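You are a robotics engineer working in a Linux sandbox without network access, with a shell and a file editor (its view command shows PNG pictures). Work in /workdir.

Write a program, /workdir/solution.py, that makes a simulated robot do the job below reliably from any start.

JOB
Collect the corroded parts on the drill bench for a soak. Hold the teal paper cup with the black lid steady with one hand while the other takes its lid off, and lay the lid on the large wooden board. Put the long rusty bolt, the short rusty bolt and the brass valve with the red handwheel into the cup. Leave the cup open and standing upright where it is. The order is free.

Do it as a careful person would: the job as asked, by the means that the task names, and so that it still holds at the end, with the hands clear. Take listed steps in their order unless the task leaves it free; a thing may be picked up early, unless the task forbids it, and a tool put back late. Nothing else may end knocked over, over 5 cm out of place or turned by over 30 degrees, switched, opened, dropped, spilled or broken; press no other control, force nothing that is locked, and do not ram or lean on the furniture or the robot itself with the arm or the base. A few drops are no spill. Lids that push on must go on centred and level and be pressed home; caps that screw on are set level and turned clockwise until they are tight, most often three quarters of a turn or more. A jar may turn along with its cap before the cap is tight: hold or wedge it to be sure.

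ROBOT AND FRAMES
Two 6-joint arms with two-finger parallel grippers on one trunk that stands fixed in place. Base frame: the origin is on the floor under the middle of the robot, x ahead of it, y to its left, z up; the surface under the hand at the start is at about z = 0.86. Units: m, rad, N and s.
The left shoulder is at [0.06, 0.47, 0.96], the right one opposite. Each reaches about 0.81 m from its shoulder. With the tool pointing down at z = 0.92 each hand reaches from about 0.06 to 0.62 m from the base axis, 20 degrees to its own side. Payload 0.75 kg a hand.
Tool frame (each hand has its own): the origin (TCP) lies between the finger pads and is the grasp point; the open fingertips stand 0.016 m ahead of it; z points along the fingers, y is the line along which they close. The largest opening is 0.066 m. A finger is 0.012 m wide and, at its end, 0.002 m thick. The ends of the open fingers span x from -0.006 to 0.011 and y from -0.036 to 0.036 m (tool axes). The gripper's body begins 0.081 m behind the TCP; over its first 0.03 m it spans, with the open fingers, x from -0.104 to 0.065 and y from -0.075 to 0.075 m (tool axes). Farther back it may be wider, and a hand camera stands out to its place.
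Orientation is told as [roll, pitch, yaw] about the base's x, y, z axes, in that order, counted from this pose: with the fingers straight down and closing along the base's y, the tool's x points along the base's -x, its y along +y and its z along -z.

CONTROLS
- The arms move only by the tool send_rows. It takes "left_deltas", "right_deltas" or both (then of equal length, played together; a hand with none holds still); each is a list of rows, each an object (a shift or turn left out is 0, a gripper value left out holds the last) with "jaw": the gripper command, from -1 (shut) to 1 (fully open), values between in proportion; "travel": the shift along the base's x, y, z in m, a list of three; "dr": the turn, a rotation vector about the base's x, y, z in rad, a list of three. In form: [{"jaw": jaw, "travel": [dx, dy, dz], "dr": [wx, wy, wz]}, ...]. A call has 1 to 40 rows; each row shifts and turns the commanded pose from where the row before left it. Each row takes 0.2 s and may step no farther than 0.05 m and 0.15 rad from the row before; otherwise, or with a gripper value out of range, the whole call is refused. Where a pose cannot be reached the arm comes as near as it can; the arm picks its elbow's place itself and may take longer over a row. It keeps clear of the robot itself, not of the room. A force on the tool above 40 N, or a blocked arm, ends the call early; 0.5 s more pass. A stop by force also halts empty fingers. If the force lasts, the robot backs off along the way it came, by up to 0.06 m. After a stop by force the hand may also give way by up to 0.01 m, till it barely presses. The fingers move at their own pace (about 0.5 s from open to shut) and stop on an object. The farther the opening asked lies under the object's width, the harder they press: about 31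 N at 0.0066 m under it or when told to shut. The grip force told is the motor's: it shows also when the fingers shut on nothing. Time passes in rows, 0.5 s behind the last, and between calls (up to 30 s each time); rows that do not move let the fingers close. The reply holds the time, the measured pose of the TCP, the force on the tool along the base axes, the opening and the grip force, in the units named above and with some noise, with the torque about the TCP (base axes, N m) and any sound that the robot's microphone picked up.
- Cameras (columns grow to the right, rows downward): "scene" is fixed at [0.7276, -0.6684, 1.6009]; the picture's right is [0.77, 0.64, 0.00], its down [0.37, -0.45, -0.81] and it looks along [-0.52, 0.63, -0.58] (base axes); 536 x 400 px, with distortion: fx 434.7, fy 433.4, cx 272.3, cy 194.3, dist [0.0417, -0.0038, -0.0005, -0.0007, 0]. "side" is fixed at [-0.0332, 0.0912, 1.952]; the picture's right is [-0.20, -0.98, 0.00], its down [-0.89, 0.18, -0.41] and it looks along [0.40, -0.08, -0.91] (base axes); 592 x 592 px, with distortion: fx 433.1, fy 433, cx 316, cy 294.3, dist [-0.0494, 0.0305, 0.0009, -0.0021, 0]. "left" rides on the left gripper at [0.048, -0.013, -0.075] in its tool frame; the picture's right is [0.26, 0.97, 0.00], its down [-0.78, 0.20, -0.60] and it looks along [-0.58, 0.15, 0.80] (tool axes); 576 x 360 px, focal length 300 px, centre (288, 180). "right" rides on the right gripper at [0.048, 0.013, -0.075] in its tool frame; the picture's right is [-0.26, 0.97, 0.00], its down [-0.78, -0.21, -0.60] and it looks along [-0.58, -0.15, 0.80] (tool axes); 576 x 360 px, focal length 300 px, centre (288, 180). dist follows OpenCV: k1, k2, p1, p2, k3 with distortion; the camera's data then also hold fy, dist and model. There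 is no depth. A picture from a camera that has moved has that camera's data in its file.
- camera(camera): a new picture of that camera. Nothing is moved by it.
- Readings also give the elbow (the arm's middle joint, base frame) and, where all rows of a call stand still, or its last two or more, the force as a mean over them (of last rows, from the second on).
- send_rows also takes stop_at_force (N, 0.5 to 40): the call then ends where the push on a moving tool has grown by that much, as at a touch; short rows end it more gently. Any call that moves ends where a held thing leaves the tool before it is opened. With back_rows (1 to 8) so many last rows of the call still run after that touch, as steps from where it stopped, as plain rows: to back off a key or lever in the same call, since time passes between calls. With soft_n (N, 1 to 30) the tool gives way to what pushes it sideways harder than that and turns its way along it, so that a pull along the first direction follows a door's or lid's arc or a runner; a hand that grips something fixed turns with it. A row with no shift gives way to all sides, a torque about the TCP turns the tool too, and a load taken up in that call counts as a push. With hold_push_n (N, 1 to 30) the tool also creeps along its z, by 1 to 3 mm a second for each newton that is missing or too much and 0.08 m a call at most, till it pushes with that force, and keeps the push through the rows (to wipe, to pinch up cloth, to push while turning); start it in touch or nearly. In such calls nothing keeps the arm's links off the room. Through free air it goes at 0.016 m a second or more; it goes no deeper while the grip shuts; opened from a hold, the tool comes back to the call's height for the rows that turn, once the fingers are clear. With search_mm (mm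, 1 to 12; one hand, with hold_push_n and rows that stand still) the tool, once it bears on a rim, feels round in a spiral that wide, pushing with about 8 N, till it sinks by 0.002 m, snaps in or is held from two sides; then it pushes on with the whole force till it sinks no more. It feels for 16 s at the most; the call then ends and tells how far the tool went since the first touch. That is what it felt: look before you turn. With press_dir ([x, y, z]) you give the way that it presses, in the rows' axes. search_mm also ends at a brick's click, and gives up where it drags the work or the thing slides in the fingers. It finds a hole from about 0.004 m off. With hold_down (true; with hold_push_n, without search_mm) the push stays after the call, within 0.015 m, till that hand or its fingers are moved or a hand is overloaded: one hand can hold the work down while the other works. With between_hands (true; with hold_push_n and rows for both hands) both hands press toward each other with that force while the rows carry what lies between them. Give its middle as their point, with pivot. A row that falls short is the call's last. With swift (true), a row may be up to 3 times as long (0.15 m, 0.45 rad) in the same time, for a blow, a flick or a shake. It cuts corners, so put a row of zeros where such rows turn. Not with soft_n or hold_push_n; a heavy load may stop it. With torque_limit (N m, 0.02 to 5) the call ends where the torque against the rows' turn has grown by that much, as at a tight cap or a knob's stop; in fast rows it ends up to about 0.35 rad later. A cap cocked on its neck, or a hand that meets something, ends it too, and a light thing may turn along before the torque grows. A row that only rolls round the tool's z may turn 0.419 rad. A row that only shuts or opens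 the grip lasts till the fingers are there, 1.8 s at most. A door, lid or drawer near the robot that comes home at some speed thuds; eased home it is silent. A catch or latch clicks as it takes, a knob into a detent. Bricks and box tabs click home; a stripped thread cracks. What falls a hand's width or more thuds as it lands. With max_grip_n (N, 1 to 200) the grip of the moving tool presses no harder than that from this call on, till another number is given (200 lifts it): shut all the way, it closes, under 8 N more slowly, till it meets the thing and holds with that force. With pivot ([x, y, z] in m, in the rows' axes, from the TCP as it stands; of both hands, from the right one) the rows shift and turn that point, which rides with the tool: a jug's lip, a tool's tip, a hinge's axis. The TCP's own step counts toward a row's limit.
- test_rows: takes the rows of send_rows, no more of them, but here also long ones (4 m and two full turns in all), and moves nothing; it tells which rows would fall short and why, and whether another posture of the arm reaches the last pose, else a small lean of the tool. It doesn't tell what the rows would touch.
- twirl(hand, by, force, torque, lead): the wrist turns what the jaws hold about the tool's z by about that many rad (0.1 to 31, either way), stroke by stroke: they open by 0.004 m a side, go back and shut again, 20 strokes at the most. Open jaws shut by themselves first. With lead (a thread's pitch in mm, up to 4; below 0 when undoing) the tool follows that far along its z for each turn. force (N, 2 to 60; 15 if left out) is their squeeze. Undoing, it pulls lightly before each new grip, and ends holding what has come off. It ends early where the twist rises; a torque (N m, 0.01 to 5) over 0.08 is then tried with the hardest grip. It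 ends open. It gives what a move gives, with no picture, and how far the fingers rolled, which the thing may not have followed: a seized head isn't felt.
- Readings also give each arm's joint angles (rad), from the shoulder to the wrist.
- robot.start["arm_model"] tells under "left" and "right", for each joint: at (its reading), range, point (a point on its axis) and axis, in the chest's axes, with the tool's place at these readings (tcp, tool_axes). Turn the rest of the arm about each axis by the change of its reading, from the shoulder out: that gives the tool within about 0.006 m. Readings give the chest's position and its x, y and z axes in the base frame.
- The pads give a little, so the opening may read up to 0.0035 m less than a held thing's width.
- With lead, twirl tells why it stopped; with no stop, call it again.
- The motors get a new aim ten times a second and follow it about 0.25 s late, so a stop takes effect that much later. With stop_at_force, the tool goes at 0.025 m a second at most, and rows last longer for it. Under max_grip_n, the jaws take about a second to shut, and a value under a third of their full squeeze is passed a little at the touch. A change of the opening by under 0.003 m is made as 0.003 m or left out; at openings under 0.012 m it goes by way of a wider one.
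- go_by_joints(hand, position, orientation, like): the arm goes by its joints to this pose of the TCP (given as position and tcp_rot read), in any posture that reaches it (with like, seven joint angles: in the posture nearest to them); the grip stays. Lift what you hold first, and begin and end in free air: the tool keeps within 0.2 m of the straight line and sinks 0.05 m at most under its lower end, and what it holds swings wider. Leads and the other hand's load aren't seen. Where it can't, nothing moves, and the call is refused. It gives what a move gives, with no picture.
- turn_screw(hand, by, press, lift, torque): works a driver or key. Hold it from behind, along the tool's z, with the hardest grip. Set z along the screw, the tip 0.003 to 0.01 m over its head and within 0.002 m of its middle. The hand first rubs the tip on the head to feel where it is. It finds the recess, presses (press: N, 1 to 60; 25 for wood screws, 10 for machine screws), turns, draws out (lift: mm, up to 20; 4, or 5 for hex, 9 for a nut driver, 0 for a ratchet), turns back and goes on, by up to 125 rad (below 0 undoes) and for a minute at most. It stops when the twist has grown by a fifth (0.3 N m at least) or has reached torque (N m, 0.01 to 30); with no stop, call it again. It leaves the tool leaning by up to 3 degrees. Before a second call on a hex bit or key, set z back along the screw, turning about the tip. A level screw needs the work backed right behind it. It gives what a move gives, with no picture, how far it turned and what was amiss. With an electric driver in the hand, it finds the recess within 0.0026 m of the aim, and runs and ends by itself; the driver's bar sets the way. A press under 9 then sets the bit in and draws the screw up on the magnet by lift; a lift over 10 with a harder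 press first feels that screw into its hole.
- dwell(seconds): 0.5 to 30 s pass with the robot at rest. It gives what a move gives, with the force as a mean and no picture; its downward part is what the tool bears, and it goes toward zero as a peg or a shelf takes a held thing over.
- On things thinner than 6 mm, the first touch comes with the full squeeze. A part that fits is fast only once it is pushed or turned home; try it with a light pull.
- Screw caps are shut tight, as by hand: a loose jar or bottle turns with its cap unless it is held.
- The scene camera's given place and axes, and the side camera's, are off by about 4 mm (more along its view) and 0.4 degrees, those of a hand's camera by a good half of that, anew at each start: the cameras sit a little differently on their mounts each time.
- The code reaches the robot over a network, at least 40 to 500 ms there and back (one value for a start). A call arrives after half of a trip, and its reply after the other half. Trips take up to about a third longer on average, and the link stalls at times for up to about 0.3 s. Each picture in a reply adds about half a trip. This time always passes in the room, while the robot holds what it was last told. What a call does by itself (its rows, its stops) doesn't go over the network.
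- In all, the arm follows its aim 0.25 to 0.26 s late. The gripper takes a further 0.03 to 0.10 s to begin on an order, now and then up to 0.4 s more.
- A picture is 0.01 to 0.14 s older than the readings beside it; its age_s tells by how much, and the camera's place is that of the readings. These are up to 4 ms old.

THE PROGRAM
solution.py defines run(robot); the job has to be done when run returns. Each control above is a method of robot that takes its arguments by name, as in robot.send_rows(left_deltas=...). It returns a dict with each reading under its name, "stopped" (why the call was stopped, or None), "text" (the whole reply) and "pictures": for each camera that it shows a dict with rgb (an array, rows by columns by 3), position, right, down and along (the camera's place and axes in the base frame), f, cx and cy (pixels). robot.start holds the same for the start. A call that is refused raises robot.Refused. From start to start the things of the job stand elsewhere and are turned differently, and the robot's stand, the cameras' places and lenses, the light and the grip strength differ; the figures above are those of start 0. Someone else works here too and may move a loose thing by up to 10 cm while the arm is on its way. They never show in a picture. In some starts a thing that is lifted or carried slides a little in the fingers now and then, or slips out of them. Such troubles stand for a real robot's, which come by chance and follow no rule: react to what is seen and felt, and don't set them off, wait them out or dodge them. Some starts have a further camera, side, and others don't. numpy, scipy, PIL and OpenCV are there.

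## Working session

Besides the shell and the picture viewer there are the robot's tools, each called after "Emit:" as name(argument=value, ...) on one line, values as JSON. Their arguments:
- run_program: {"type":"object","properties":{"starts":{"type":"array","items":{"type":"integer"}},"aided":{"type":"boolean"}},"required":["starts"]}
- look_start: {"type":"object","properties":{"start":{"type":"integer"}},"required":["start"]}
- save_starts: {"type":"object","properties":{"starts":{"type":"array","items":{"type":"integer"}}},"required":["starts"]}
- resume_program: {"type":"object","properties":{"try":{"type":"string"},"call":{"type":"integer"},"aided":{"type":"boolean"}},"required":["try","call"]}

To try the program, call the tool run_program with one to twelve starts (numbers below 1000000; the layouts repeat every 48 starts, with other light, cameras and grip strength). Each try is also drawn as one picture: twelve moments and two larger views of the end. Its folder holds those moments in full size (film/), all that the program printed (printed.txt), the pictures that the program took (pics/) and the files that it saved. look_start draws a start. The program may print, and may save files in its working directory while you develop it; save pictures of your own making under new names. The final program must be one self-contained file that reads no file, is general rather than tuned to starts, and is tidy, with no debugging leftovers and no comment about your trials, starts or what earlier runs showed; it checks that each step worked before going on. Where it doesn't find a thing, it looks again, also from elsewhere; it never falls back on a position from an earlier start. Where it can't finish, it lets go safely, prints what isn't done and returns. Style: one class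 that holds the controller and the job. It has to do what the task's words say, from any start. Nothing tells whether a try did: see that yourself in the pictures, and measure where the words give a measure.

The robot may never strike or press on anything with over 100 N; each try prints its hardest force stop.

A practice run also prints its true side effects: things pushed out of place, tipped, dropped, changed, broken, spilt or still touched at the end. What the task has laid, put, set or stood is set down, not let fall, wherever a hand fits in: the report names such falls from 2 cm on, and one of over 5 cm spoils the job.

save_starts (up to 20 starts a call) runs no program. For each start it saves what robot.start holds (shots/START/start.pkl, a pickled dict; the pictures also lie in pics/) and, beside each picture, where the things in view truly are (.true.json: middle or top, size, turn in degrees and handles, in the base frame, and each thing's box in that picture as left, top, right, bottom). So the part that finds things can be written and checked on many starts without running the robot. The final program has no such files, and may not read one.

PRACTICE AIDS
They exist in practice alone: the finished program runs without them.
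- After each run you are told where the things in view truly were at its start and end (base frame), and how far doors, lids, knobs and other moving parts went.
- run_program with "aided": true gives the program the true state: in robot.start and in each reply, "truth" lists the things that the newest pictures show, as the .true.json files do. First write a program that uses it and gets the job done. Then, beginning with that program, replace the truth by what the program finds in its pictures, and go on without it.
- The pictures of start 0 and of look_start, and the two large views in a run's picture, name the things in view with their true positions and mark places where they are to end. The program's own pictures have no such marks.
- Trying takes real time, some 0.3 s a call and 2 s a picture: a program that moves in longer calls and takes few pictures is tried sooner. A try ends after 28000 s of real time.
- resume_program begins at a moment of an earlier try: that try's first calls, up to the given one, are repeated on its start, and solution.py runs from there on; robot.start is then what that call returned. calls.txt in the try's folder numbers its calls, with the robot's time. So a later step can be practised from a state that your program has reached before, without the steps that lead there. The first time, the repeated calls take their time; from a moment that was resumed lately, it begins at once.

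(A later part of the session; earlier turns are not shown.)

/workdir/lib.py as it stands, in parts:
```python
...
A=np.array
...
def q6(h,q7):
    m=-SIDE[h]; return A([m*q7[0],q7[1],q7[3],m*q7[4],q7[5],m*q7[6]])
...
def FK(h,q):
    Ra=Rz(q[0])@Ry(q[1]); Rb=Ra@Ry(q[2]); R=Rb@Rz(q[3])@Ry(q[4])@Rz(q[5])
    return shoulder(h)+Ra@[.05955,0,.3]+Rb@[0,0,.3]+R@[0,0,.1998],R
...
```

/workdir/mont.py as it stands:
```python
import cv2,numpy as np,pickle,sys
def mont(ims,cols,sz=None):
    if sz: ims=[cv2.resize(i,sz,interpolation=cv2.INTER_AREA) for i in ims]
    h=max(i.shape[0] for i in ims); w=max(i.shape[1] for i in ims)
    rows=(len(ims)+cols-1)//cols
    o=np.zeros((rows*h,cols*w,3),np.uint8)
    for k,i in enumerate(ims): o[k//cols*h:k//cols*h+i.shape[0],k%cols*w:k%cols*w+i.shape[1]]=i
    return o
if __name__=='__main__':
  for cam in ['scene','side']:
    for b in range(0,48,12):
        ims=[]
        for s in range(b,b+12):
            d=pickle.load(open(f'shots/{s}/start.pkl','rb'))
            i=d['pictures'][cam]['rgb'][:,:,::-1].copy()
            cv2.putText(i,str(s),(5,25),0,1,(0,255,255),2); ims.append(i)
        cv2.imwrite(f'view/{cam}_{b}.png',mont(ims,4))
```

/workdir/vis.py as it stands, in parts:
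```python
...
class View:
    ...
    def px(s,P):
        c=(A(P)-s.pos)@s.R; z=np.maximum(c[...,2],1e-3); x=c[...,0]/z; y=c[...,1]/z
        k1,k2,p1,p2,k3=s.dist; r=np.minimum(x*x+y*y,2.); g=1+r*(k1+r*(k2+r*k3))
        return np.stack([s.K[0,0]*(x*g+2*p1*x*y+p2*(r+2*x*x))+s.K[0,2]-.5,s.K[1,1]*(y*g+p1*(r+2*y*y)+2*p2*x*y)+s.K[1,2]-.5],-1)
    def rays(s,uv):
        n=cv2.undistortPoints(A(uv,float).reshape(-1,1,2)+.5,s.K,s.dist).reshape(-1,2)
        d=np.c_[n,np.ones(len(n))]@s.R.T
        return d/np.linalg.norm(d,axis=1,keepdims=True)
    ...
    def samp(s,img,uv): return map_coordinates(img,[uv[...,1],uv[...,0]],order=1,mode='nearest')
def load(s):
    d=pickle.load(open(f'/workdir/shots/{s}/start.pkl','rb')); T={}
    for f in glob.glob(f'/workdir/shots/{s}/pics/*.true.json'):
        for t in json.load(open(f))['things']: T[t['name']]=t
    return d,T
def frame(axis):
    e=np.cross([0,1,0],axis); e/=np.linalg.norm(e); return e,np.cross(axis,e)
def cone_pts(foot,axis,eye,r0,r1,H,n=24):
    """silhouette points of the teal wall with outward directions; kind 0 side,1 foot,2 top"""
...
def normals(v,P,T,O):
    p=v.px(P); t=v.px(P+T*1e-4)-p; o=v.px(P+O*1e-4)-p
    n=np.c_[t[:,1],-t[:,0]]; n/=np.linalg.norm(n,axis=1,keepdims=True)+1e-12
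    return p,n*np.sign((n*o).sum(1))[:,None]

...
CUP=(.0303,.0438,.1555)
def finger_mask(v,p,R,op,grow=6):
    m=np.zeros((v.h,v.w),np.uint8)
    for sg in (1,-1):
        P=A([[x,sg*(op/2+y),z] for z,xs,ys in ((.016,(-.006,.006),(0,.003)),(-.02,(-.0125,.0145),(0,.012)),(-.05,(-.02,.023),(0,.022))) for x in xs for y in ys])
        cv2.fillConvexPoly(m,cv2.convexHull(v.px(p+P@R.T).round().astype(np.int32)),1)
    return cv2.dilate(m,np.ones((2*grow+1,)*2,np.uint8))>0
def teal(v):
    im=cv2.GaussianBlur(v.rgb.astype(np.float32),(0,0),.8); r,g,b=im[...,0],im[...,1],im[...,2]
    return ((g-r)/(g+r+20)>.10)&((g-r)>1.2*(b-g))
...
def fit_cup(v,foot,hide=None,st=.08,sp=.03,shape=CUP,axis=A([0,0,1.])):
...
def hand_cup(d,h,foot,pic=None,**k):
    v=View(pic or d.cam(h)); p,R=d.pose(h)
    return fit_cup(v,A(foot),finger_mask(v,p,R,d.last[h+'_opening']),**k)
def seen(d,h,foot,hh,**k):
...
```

View /workdir/view/c.png

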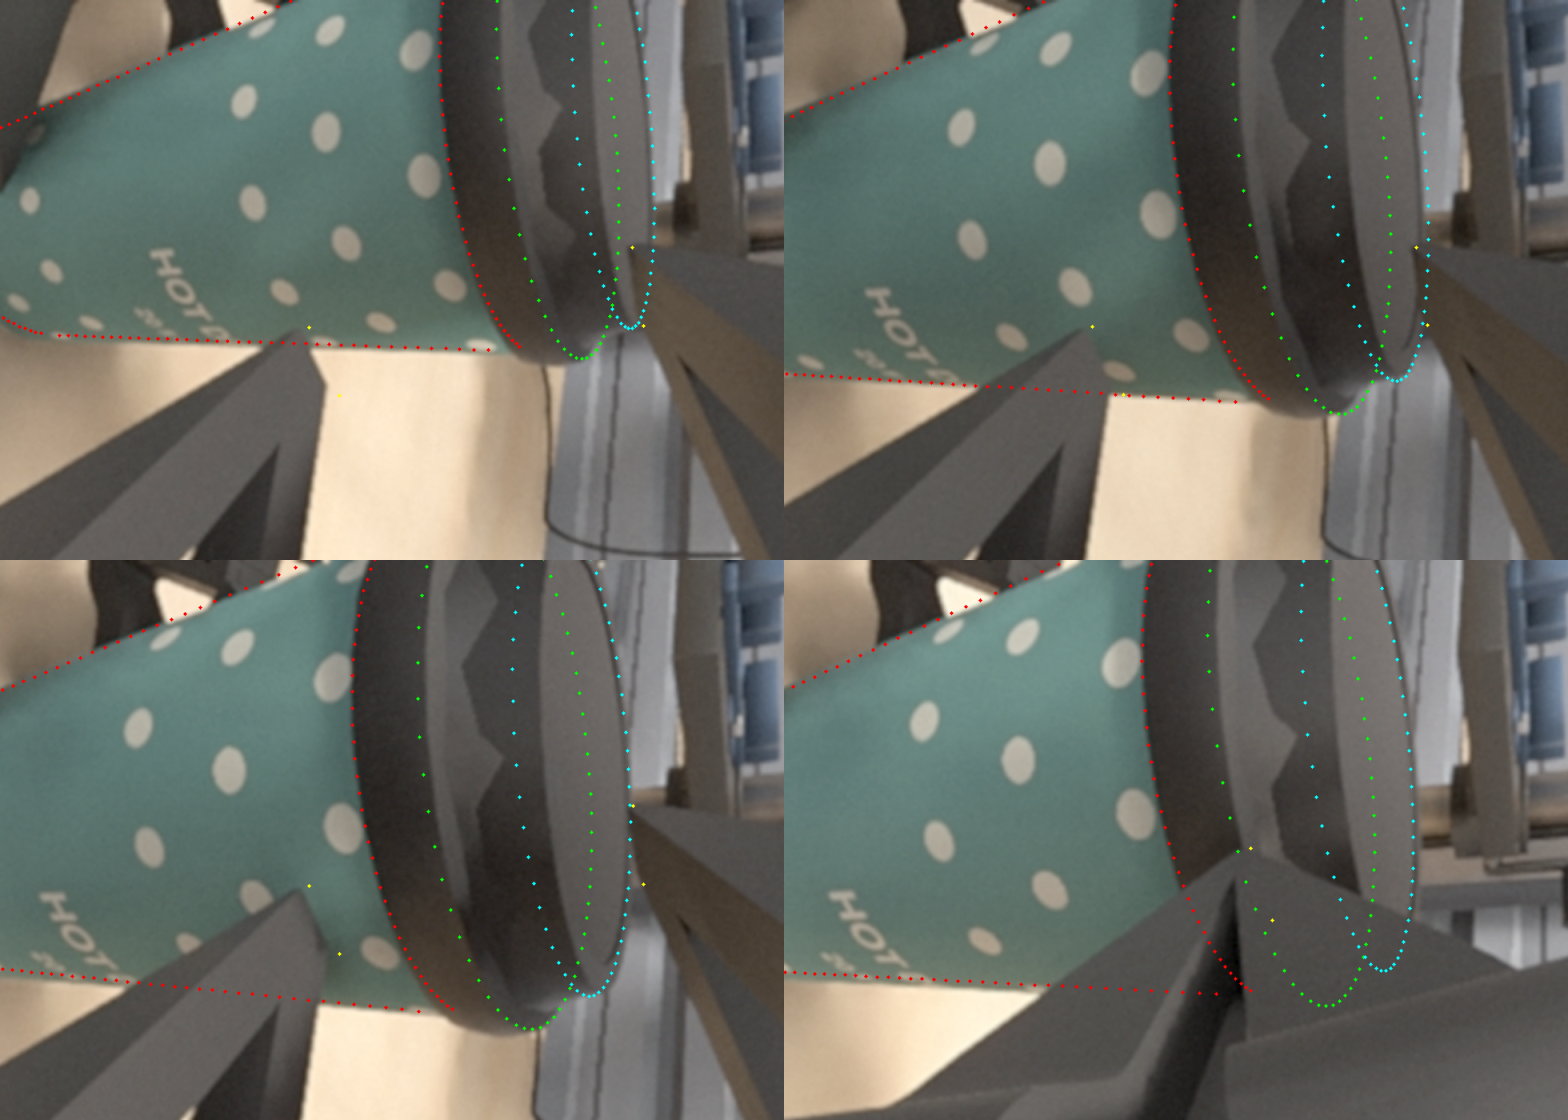

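```bash
cd /workdir; cat >> vis.py <<'E'
def dots(v):
    m=teal(v).astype(np.uint8); n,lab,st,ce=cv2.connectedComponentsWithStats(1-m,connectivity=4); out=[]
    r=v.rgb[...,0].astype(np.float32)
    for k in range(1,n):
        x,y,w,h,a=st[k]
        if a<12 or a>1500 or x<4 or y<4 or x+w>v.w-4 or y+h>v.h-4: continue
        sl=np.s_[y-3:y+h+3,x-3:x+w+3]; b=(lab[sl]==k).astype(np.uint8); ring=(cv2.dilate(b,np.ones((7,7)))>0)&(m[sl]>0)
        lo,hi=np.median(r[sl][ring]),np.percentile(r[sl][b>0],80)
        if hi<lo*1.3+5: continue
        wt=np.clip((r[sl]-lo)/(hi-lo)*2-.5,0,1)*cv2.dilate(b,np.ones((3,3))); M=cv2.moments(wt)
        if M['m00']<5: continue
        ell=4*np.pi*np.sqrt(max(M['mu20']*M['mu02']-M['mu11']**2,0))/M['m00']
        if M['m00']/ell>.9: out.append((x-3+M['m10']/M['m00'],y-3+M['m01']/M['m00'],M['m00']))
    return A(out).reshape(-1,3)
def on_cone(v,uv,foot,axis,shape):
    r0,r1,H=shape;k=(r1-r0)/H; e,f=frame(axis); B=A([e,f,axis]); o=B@(v.pos-foot); d=v.rays(uv)@B.T
    a=d[:,0]**2+d[:,1]**2-(k*d[:,2])**2; b=d[:,:2]@o[:2]-k*d[:,2]*(r0+k*o[2]); c=o[:2]@o[:2]-(r0+k*o[2])**2
    t=(-b-np.sqrt(np.maximum(b*b-a*c,0)))/a; P=o+d*t[:,None]
    return np.arctan2(P[:,1],P[:,0]),P[:,2]
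E
cat > t3.py <<'E'
from vis import *
for run,h,idx in (('005','right',(3,5)),('008','left',(0,1))):
  Ls=[l for l in pickle.load(open(glob.glob(f'runs/{run}*')[0]+'/log.pkl','rb')) if l[0]==h]
  for i in idx:
    c,pic,L,T=Ls[i]
    v=View(pic); p,R=FK(c,q6(c,L[c+'_joint angles']))
    o=fit_cup(v,A([.345,.05,.865]),finger_mask(v,p,R,.066)); D=dots(v)
    a,z=on_cone(v,D[:,:2],o['foot'],o['axis'],CUP); k=np.lexsort((a,(z*100).round()))
    print(run,i,o['fit'],' '.join(f'({np.degrees(a[j]):.1f},{z[j]*1000:.1f})' for j in k))
E
python3 t3.py
```

```text
005 3 0.7822784810126582 (-171.5,17.4) (-141.1,17.8) (-111.0,17.7) (-156.1,38.3) (-126.3,38.4) (-170.5,106.9) (-140.9,107.2) (-111.6,107.2) (-82.1,107.0) (-155.6,127.2) (-126.4,127.3) (-97.3,127.2) (-170.0,146.8) (-140.9,147.1) (-111.8,147.2) (-82.7,147.0)
005 5 0.93713163064833 (-170.4,17.1) (-140.3,17.1) (-109.8,16.7) (-155.3,37.8) (-125.5,37.7) (174.4,37.5) (-170.1,107.0) (-140.6,107.1) (-155.3,127.4) (-126.0,127.4) (-96.5,127.1) (175.2,127.1) (-169.9,147.4) (-140.6,147.5) (-111.5,147.4)
008 0 0.7731958762886598 (103.4,16.4) (118.6,36.8) (148.7,36.7) (104.0,105.9) (134.1,105.8) (164.5,105.8) (-179.5,126.5) (119.0,126.3) (149.1,126.3) (104.3,146.7) (134.2,146.6) (164.5,146.6)
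008 1 0.8614564831261101 (103.3,16.7) (133.2,16.7) (163.1,16.7) (118.4,36.8) (148.1,36.7) (178.7,36.8) (104.2,105.6) (133.9,105.4) (164.3,105.6) (77.3,126.5) (119.1,126.0) (149.0,126.0) (104.5,146.4) (134.2,146.3)
```

```bash
cd /workdir; cat > t4.py <<'E'
from vis import *
ROWS=A([.0168,.037,.106,.1263,.1465]); obs=[]
for run,h,idx in (('005','right',range(0,6)),('007','right',range(0,3)),('008','left',(0,1,2))):
  Ls=[l for l in pickle.load(open(glob.glob(f'runs/{run}*')[0]+'/log.pkl','rb')) if l[0]==h]
  for i in idx:
    c,pic,L,T=Ls[i]
    v=View(pic); p,R=FK(c,q6(c,L[c+'_joint angles']))
    o=fit_cup(v,A([.345,.05,.865]),finger_mask(v,p,R,L[c+'_opening'])); D=dots(v)
    if len(D)<5: continue
    a,z=on_cone(v,D[:,:2],o['foot'],o['axis'],CUP); row=np.abs(z[:,None]-ROWS).argmin(1); ok=np.abs(z-ROWS[row])<.004
    st=A([0,.5,0,.5,0])[row]*np.pi/6; ph=np.angle(np.exp(12j*(a-st))[ok].sum())/12; an=st+np.round((a-st-ph)/(np.pi/6))*np.pi/6
    ok&=np.abs(a-an-ph)<.06
    if ok.sum()>=5: obs.append((v,D[ok,:2],row[ok],an[ok],np.r_[o['foot'],o['axis'][:2],ph],run,i,o))
def pts(x,row,an,sh):
    ax=A([x[3],x[4],np.sqrt(1-x[3]**2-x[4]**2)]); e,f=frame(ax); z=np.r_[ROWS[0],sh[2:5],ROWS[4]][row]; r=sh[0]+sh[1]*z
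    return x[:3]+np.outer(z,ax)+r[:,None]*(np.outer(np.cos(an+x[5]),e)+np.outer(np.sin(an+x[5]),f))
def res(X): return np.concatenate([(o[0].px(pts(X[5+6*i:11+6*i],o[2],o[3],X[:5]))-o[1]).ravel() for i,o in enumerate(obs)])
X=np.r_[.0303,.087,ROWS[1:4],np.concatenate([o[4] for o in obs])]
r=least_squares(res,X,x_scale='jac',loss='soft_l1',f_scale=.3); X=r.x; print(X[:5]*1000,np.std(r.fun),np.median(np.abs(r.fun)))
sh=X[:5]
for i,o in enumerate(obs):
    x=X[5+6*i:11+6*i]; ax=A([x[3],x[4],np.sqrt(1-x[3]**2-x[4]**2)]); print(o[5],o[6],len(o[2]),(x[:3]+ax*.172-[.338,.06,1.035])*1000,np.degrees(x[3:5]))
    v=o[0]
    if (o[5],o[6]) in (('005',5),('005',3),('005',2),('005',1),('008',1),('008',2)):
        # profile along the nearest generator, and silhouettes
        e=v.pos-x[:3]; e-=ax*(e@ax); e/=np.linalg.norm(e); z=np.arange(-.01,.19,.00025)
        pr=v.samp(v.rgb[...,1].astype(float)-v.rgb[...,0],v.px(x[:3]+np.outer(z,ax)+np.outer(sh[0]+sh[1]*z,e))); g=np.gradient(pr)
        print('   teal from',z[z<.01][g[z<.01].argmax()],'to',z[z>.152][g[z>.152].argmin()],'cam h',(v.pos-x[:3])@ax)
        P,T,O,k=cone_pts(x[:3],ax,v.pos,sh[0],sh[0]+sh[1]*.155,.155); p,n=normals(v,P,T,O); t=np.arange(-5,5.1,.25)
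        gr=np.maximum(-np.diff(v.samp(v.rgb[...,1].astype(float)-v.rgb[...,0],p[:,None]+t[None,:,None]*n[:,None])),0)**2+1e-9
        off=(gr*(t[1:]-.125)).sum(1)/gr.sum(1)*np.linalg.norm(P-v.pos,axis=1)/300*1000; print('   side offs mm',np.median(off[:24]).round(2),np.median(off[24:48]).round(2))
pickle.dump((X,[(o[5],o[6]) for o in obs]),open('bundle.pkl','wb'))
i=[k for k,o in enumerate(obs) if (o[5],o[6])==('005',2)][0]; j=[k for k,o in enumerate(obs) if (o[5],o[6])==('005',5)][0]
from mont import mont
ims=[]
for i in (i,j):
    x=X[5+6*i:11+6*i]; v=obs[i][0]; ax=A([x[3],x[4],np.sqrt(1-x[3]**2-x[4]**2)]); e=v.pos-x[:3]; e-=ax*(e@ax); e/=np.linalg.norm(e); f=np.cross(ax,e)
    # resample on the plane through the axis facing the camera
    a,z=np.meshgrid(np.arange(-.06,.06,.0002),np.arange(.19,.14,-.0002)); uv=v.px(x[:3]+a[...,None]*f+z[...,None]*ax)
    im=np.dstack([v.samp(v.rgb[...,c].astype(float),uv) for c in (2,1,0)]); im=(255*(im/255)**.55).astype(np.uint8).copy()
    for zz in np.arange(.145,.19,.005): cv2.putText(im,f'-{zz*1000:.0f}',(0,int((.19-zz)/.0002)+4),0,.4,(0,255,255))
    for aa in (-.05,-.045,-.04,.04,.045,.05): im[::4,int(round((aa+.06)/.0002))]=(0,0,255)
    ims.append(im); print('cam h',(v.pos-x[:3])@ax,'dist',(v.pos-x[:3])@e)
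cv2.imwrite('view/c.png',cv2.resize(mont(ims,2),None,fx=1.4,fy=1.4))
E
python3 t4.py
```

```text
[ 30.5374  83.7502  37.1006 105.8579 126.2094] 0.10996950508249667 0.076047912480945
005 1 8 [ 10.3533 -10.1223   4.0192] [ 3.7059 -2.5324]
   teal from 0.0065000000000000144 to 0.15550000000000014 cam h 0.1613381269004262
   side offs mm 0.21 0.73
005 2 6 [10.4544 -9.7165  3.9003] [ 3.7155 -2.4092]
   teal from 0.009750000000000017 to 0.18725000000000017 cam h 0.15089753626768732
   side offs mm 0.21 0.85
005 3 16 [ 15.289  -13.2625   3.8633] [ 3.3938 -2.5566]
   teal from 0.008250000000000016 to 0.17875000000000016 cam h 0.10732089205176254
   side offs mm 0.33 0.62
005 5 15 [ 19.481  -16.4297   1.4103] [ 3.1873 -2.4929]
   teal from 0.0005000000000000091 to 0.15475000000000014 cam h 0.17356176220650169
   side offs mm 0.47 0.47
007 0 8 [ 18.9299 -15.6611   1.0817] [ 3.3001 -2.4455]
007 1 5 [ 17.5429 -14.6886   1.1837] [ 3.4258 -2.3904]
007 2 5 [ 17.4123 -14.4573   1.1743] [ 3.5576 -2.3932]
008 0 12 [-6.4767 -9.7695 -1.2902] [-1.1253 -1.1014]
008 1 13 [ -7.8017 -10.0857  -0.6593] [-0.7412 -0.61  ]
   teal from -0.00024999999999999155 to 0.15500000000000014 cam h 0.04379647926592384
   side offs mm 0.75 0.74
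008 2 8 [-7.1601 -9.7997 -0.817 ] [-0.7329 -0.5914]
   teal from -0.00024999999999999155 to 0.16950000000000015 cam h 0.02842140421252526
   side offs mm 0.7 0.9
cam h 0.15089753626768732 dist 0.16153335646596803
cam h 0.17356176220650169 dist 0.1843626741692941/workdir/t4.py:15: RuntimeWarning: invalid value encountered in sqrt
  ax=A([x[3],x[4],np.sqrt(1-x[3]**2-x[4]**2)]); e,f=frame(ax); z=np.r_[ROWS[0],sh[2:5],ROWS[4]][row]; r=sh[0]+sh[1]*z
```

View /workdir/view/c.png

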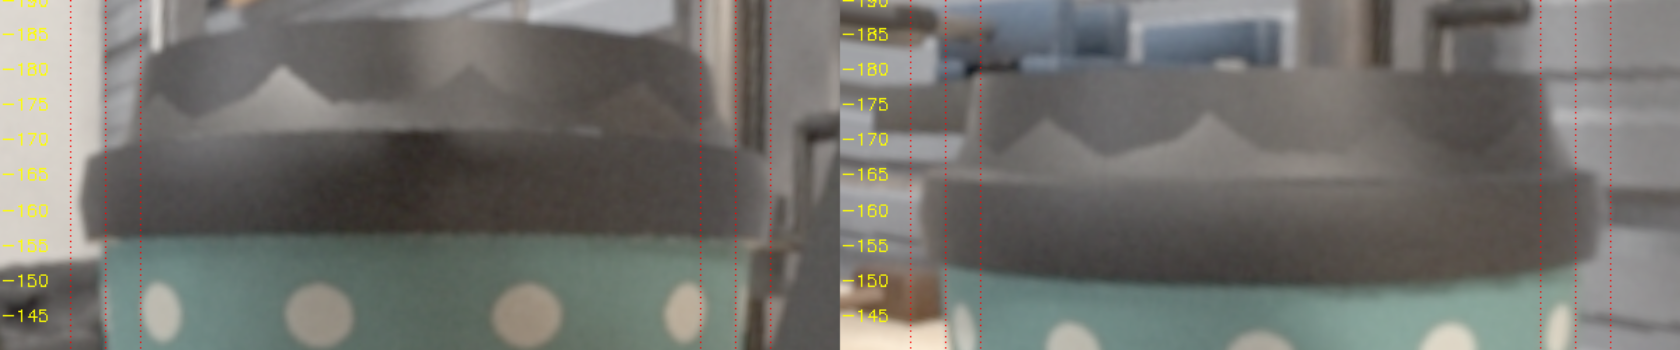

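```bash
cd /workdir; ls; ls runs; cat lib.py
```

```text
__pycache__
bundle.pkl
crop.py
fing.py
fing2.py
fitcone.py
lib.py
lv.py
mont.py
pics
runs
shots
solution.py
start0
summ.py
t1.py
t2.py
t3.py
t4.py
view
vis.py
004_start0
005_start2
006_start2
007_start2
008_start2
009_start2
010_start2
011_start2
012_start2
import numpy as np, pickle
from scipy.spatial.transform import Rotation as Rot
np.set_printoptions(precision=4,suppress=True,linewidth=200)
A=np.array
R0=np.diag([-1.,1,-1])
def rv(v): return Rot.from_rotvec(v).as_matrix()
def lg(R): return Rot.from_matrix(R).as_rotvec()
def ori(yaw,down,roll=0):
    """tool z at heading yaw, dipping by down; roll about tool z (0: fingers close horizontally, camera below)"""
    return rv([0,0,yaw])@rv([0,down-np.pi/2,0])@R0@rv([0,0,roll])
def rpy(R): return Rot.from_matrix(R@R0.T).as_euler('xyz')
def fk(model,q,chest=A([0,0,.96])):
    R=np.eye(3);t=np.zeros(3)
    for a,p,q0,qi in zip(model['axis'],model['point'],model['at'],q):
        a=A(a);n=np.linalg.norm(a)
        if n==0: continue
        Ri=rv(a/n*(qi-q0)); p=A(p)
        t=t+R@(p-Ri@p); R=R@Ri
    return R@A(model['tcp'])+t+chest, R@A(model['tool_axes']).T
class Dev:
    def __init__(s,robot):
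        s.r=robot; s.last=robot.start; s.truth={}; s.note(robot.start); s.log=[]
        s.model=robot.start.get('arm_model') or pickle.load(open('/workdir/shots/0/start.pkl','rb'))['arm_model']
    def note(s,r):
        if 'left_position' in r: s.last=r
        for t in r.get('truth',[]): s.truth[t['name']]=t
        return r
    def pose(s,h):
        return A(s.last[h+'_position']), Rot.from_euler('xyz',s.last[h+'_tcp_rot']).as_matrix()@R0
    def rows(s,h,p,R=None,step=.03,rstep=.12,jaw=None,frm=None):
        p0,Ra=frm or s.pose(h)
        d=A(p)-p0; w=lg(R@Ra.T) if R is not None else np.zeros(3)
        n=int(max(1,np.ceil(np.linalg.norm(d)/step),np.ceil(np.linalg.norm(w)/rstep)))
        row={'travel':(d/n).tolist(),'dr':(w/n).tolist()}
        if jaw is not None: row['jaw']=jaw
        return [row]*n
    def send(s,h,rows,**k):
        for i in range(0,len(rows),40):
            r=s.note(s.r.send_rows(**{h+'_deltas':rows[i:i+40]},**k))
            if r['stopped']: print('STOPPED',r['stopped']); break
        return r
    def go(s,h,p,R=None,step=.03,jaw=None,fix=0,**k):
        r=s.send(h,s.rows(h,p,R,step,jaw=jaw)+[{}],**k)
        for i in range(fix): r=s.send(h,s.rows(h,p,R,step)+[{}],**k)
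        return r
    def by(s,h,d,step=.01,**k):
        return s.go(h,s.pose(h)[0]+A(d),None,step,**k)
    def jaw(s,h,v,n=4,**k): return s.send(h,[{'jaw':v}]+[{}]*n,**k)
    def cam(s,c):
        r=s.note(s.r.camera(camera=c)); p=r['pictures'][c]
        s.log.append((c,p,{k:v for k,v in s.last.items() if k!='pictures'},dict(s.truth)))
        return p
    def show(s,h,tag=''):
        L=s.last;print(tag,h,'p',L[h+'_position'],'rot',L[h+'_tcp_rot'],'F',L.get(h+'_mean force',L[h+'_contact_force']),'open',L[h+'_opening'],'grip',L[h+'_grasp_force'],'q',L[h+'_joint angles'])
    def tr(s,*names):
        for n in names or ('paper coffee cup','cup lid'):
            t=s.truth[n];print('   ',n,t['centre'],t['yaw'],t['tilt'],t['foot_top_z'])
    def save(s): pickle.dump(s.log,open('log.pkl','wb'))

SIDE={'left':1,'right':-1}
LO=A([-3.054,-1.815,0.035,-3.054,-1.8326,-3.054]); HI=A([3.054,1.2217,3.1067,3.054,2.199,3.054])
def Rz(a): c,s=np.cos(a),np.sin(a); return A([[c,-s,0],[s,c,0],[0,0,1]])
def Ry(a): c,s=np.cos(a),np.sin(a); return A([[c,0,s],[0,1,0],[-s,0,c]])
def shoulder(h): return A([.06,.47*SIDE[h],.96])
def q6(h,q7):
    m=-SIDE[h]; return A([m*q7[0],q7[1],q7[3],m*q7[4],q7[5],m*q7[6]])
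def q7(h,q):
    m=-SIDE[h]; return [float(x) for x in (m*q[0],q[1],0.,q[2],m*q[3],q[4],m*q[5])]
def FK(h,q):
    Ra=Rz(q[0])@Ry(q[1]); Rb=Ra@Ry(q[2]); R=Rb@Rz(q[3])@Ry(q[4])@Rz(q[5])
    return shoulder(h)+Ra@[.05955,0,.3]+Rb@[0,0,.3]+R@[0,0,.1998],R
def IKs(h,p,R):
    w=A(p)-R[:,2]*.1998-shoulder(h); r=np.hypot(w[0],w[1]); D=np.linalg.norm(w)
    a=np.hypot(.05955,.3); off=np.arctan2(.05955,.3)
    c=(D*D-a*a-.09)/(2*a*.3)
    if abs(c)>1: return []
    b=np.arccos(c); q1=np.arctan2(w[1],w[0])
    q2=np.arctan2(r,w[2])-np.arctan2(.3*np.sin(b),a+.3*np.cos(b))-off; q3=b+off
    M=(Rz(q1)@Ry(q2+q3)).T@R; out=[]
    for s in (1,-1):
        q=A([q1,q2,q3,np.arctan2(s*M[1,2],s*M[0,2]),s*np.arccos(np.clip(M[2,2],-1,1)),np.arctan2(s*M[2,1],-s*M[2,0])])
        if np.all(q>LO) and np.all(q<HI): out.append(q)
    return out
def IK(h,p,R,near):
    S=IKs(h,p,R)
    return min(S,key=lambda q:np.abs(q-near).sum()) if S else None
def _q(s,h): return q6(h,s.last[h+'_joint angles'])
def _jgo(s,h,p,R,near=None):
    q=IK(h,p,R,s.q(h) if near is None else A(near))
    r=s.note(s.r.go_by_joints(hand=h,position=list(map(float,p)),orientation=rpy(R).tolist(),like=q7(h,q)))
    if r['stopped']: s.p('STOPPED',r['stopped'])
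    return r
def _p(s,*a):
    with open('log.txt','a') as f: print(*a,file=f)
def _show(s,h,tag=''):
    L=s.last;p,R=s.pose(h)
    s.p(tag,h[0],p,'z',R[:,2].round(2),'F',np.round(L.get(h+'_mean force',L[h+'_contact_force']),0),'op',L[h+'_opening'],L[h+'_grasp_force'],s.trs())
def _trs(s,names=('paper coffee cup','cup lid')):
    return ' '.join(f"{n[:3]}{(A(s.truth[n]['centre'])*1000).round().astype(int).tolist()}y{s.truth[n]['yaw']:.0f}t{s.truth[n]['tilt']}" for n in names if n in s.truth).replace(', ',',')
def _send(s,h,rows,**k):
    for i in range(0,len(rows),40):
        r=s.note(s.r.send_rows(**{h+'_deltas':rows[i:i+40]},**k))
        extra=[l for l in r['text'].split('\n') if not l.startswith(('left_','right_','time','chest')) and 'joints allow' not in l]
        if extra: s.p('  NOTE',extra)
        if r['stopped']: s.p('STOPPED',r['stopped']); break
    return r
Dev.q=_q; Dev.jgo=_jgo; Dev.p=_p; Dev.show=_show; Dev.trs=_trs; Dev.send=_send

# commanded pose tracking
_jgo0=_jgo; _send0=_send
def _jgo(s,h,p,R,near=None):
    r=_jgo0(s,h,p,R,near); s.__dict__.setdefault('cmd',{})[h]=(A(p),R); s.jl(h); return r
def _send(s,h,rows,**k):
    r=_send0(s,h,rows,**k); c=s.__dict__.setdefault('cmd',{})
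    if h in c:
        p,R=c[h]
        for w in rows: p=p+w.get('travel',[0,0,0]); R=rv(w.get('dr',[0,0,0]))@R
        c[h]=(p,R); s.jl(h)
    return r
def _jl(s,h):
    q=IK(h,*s.cmd[h],s.q(h))
    if q is not None:
        with open('joints.txt','a') as f: print(h[0],q.round(3),((q-s.q(h))*1000).round(0),file=f)
Dev.jgo=_jgo; Dev.send=_send; Dev.jl=_jl
```

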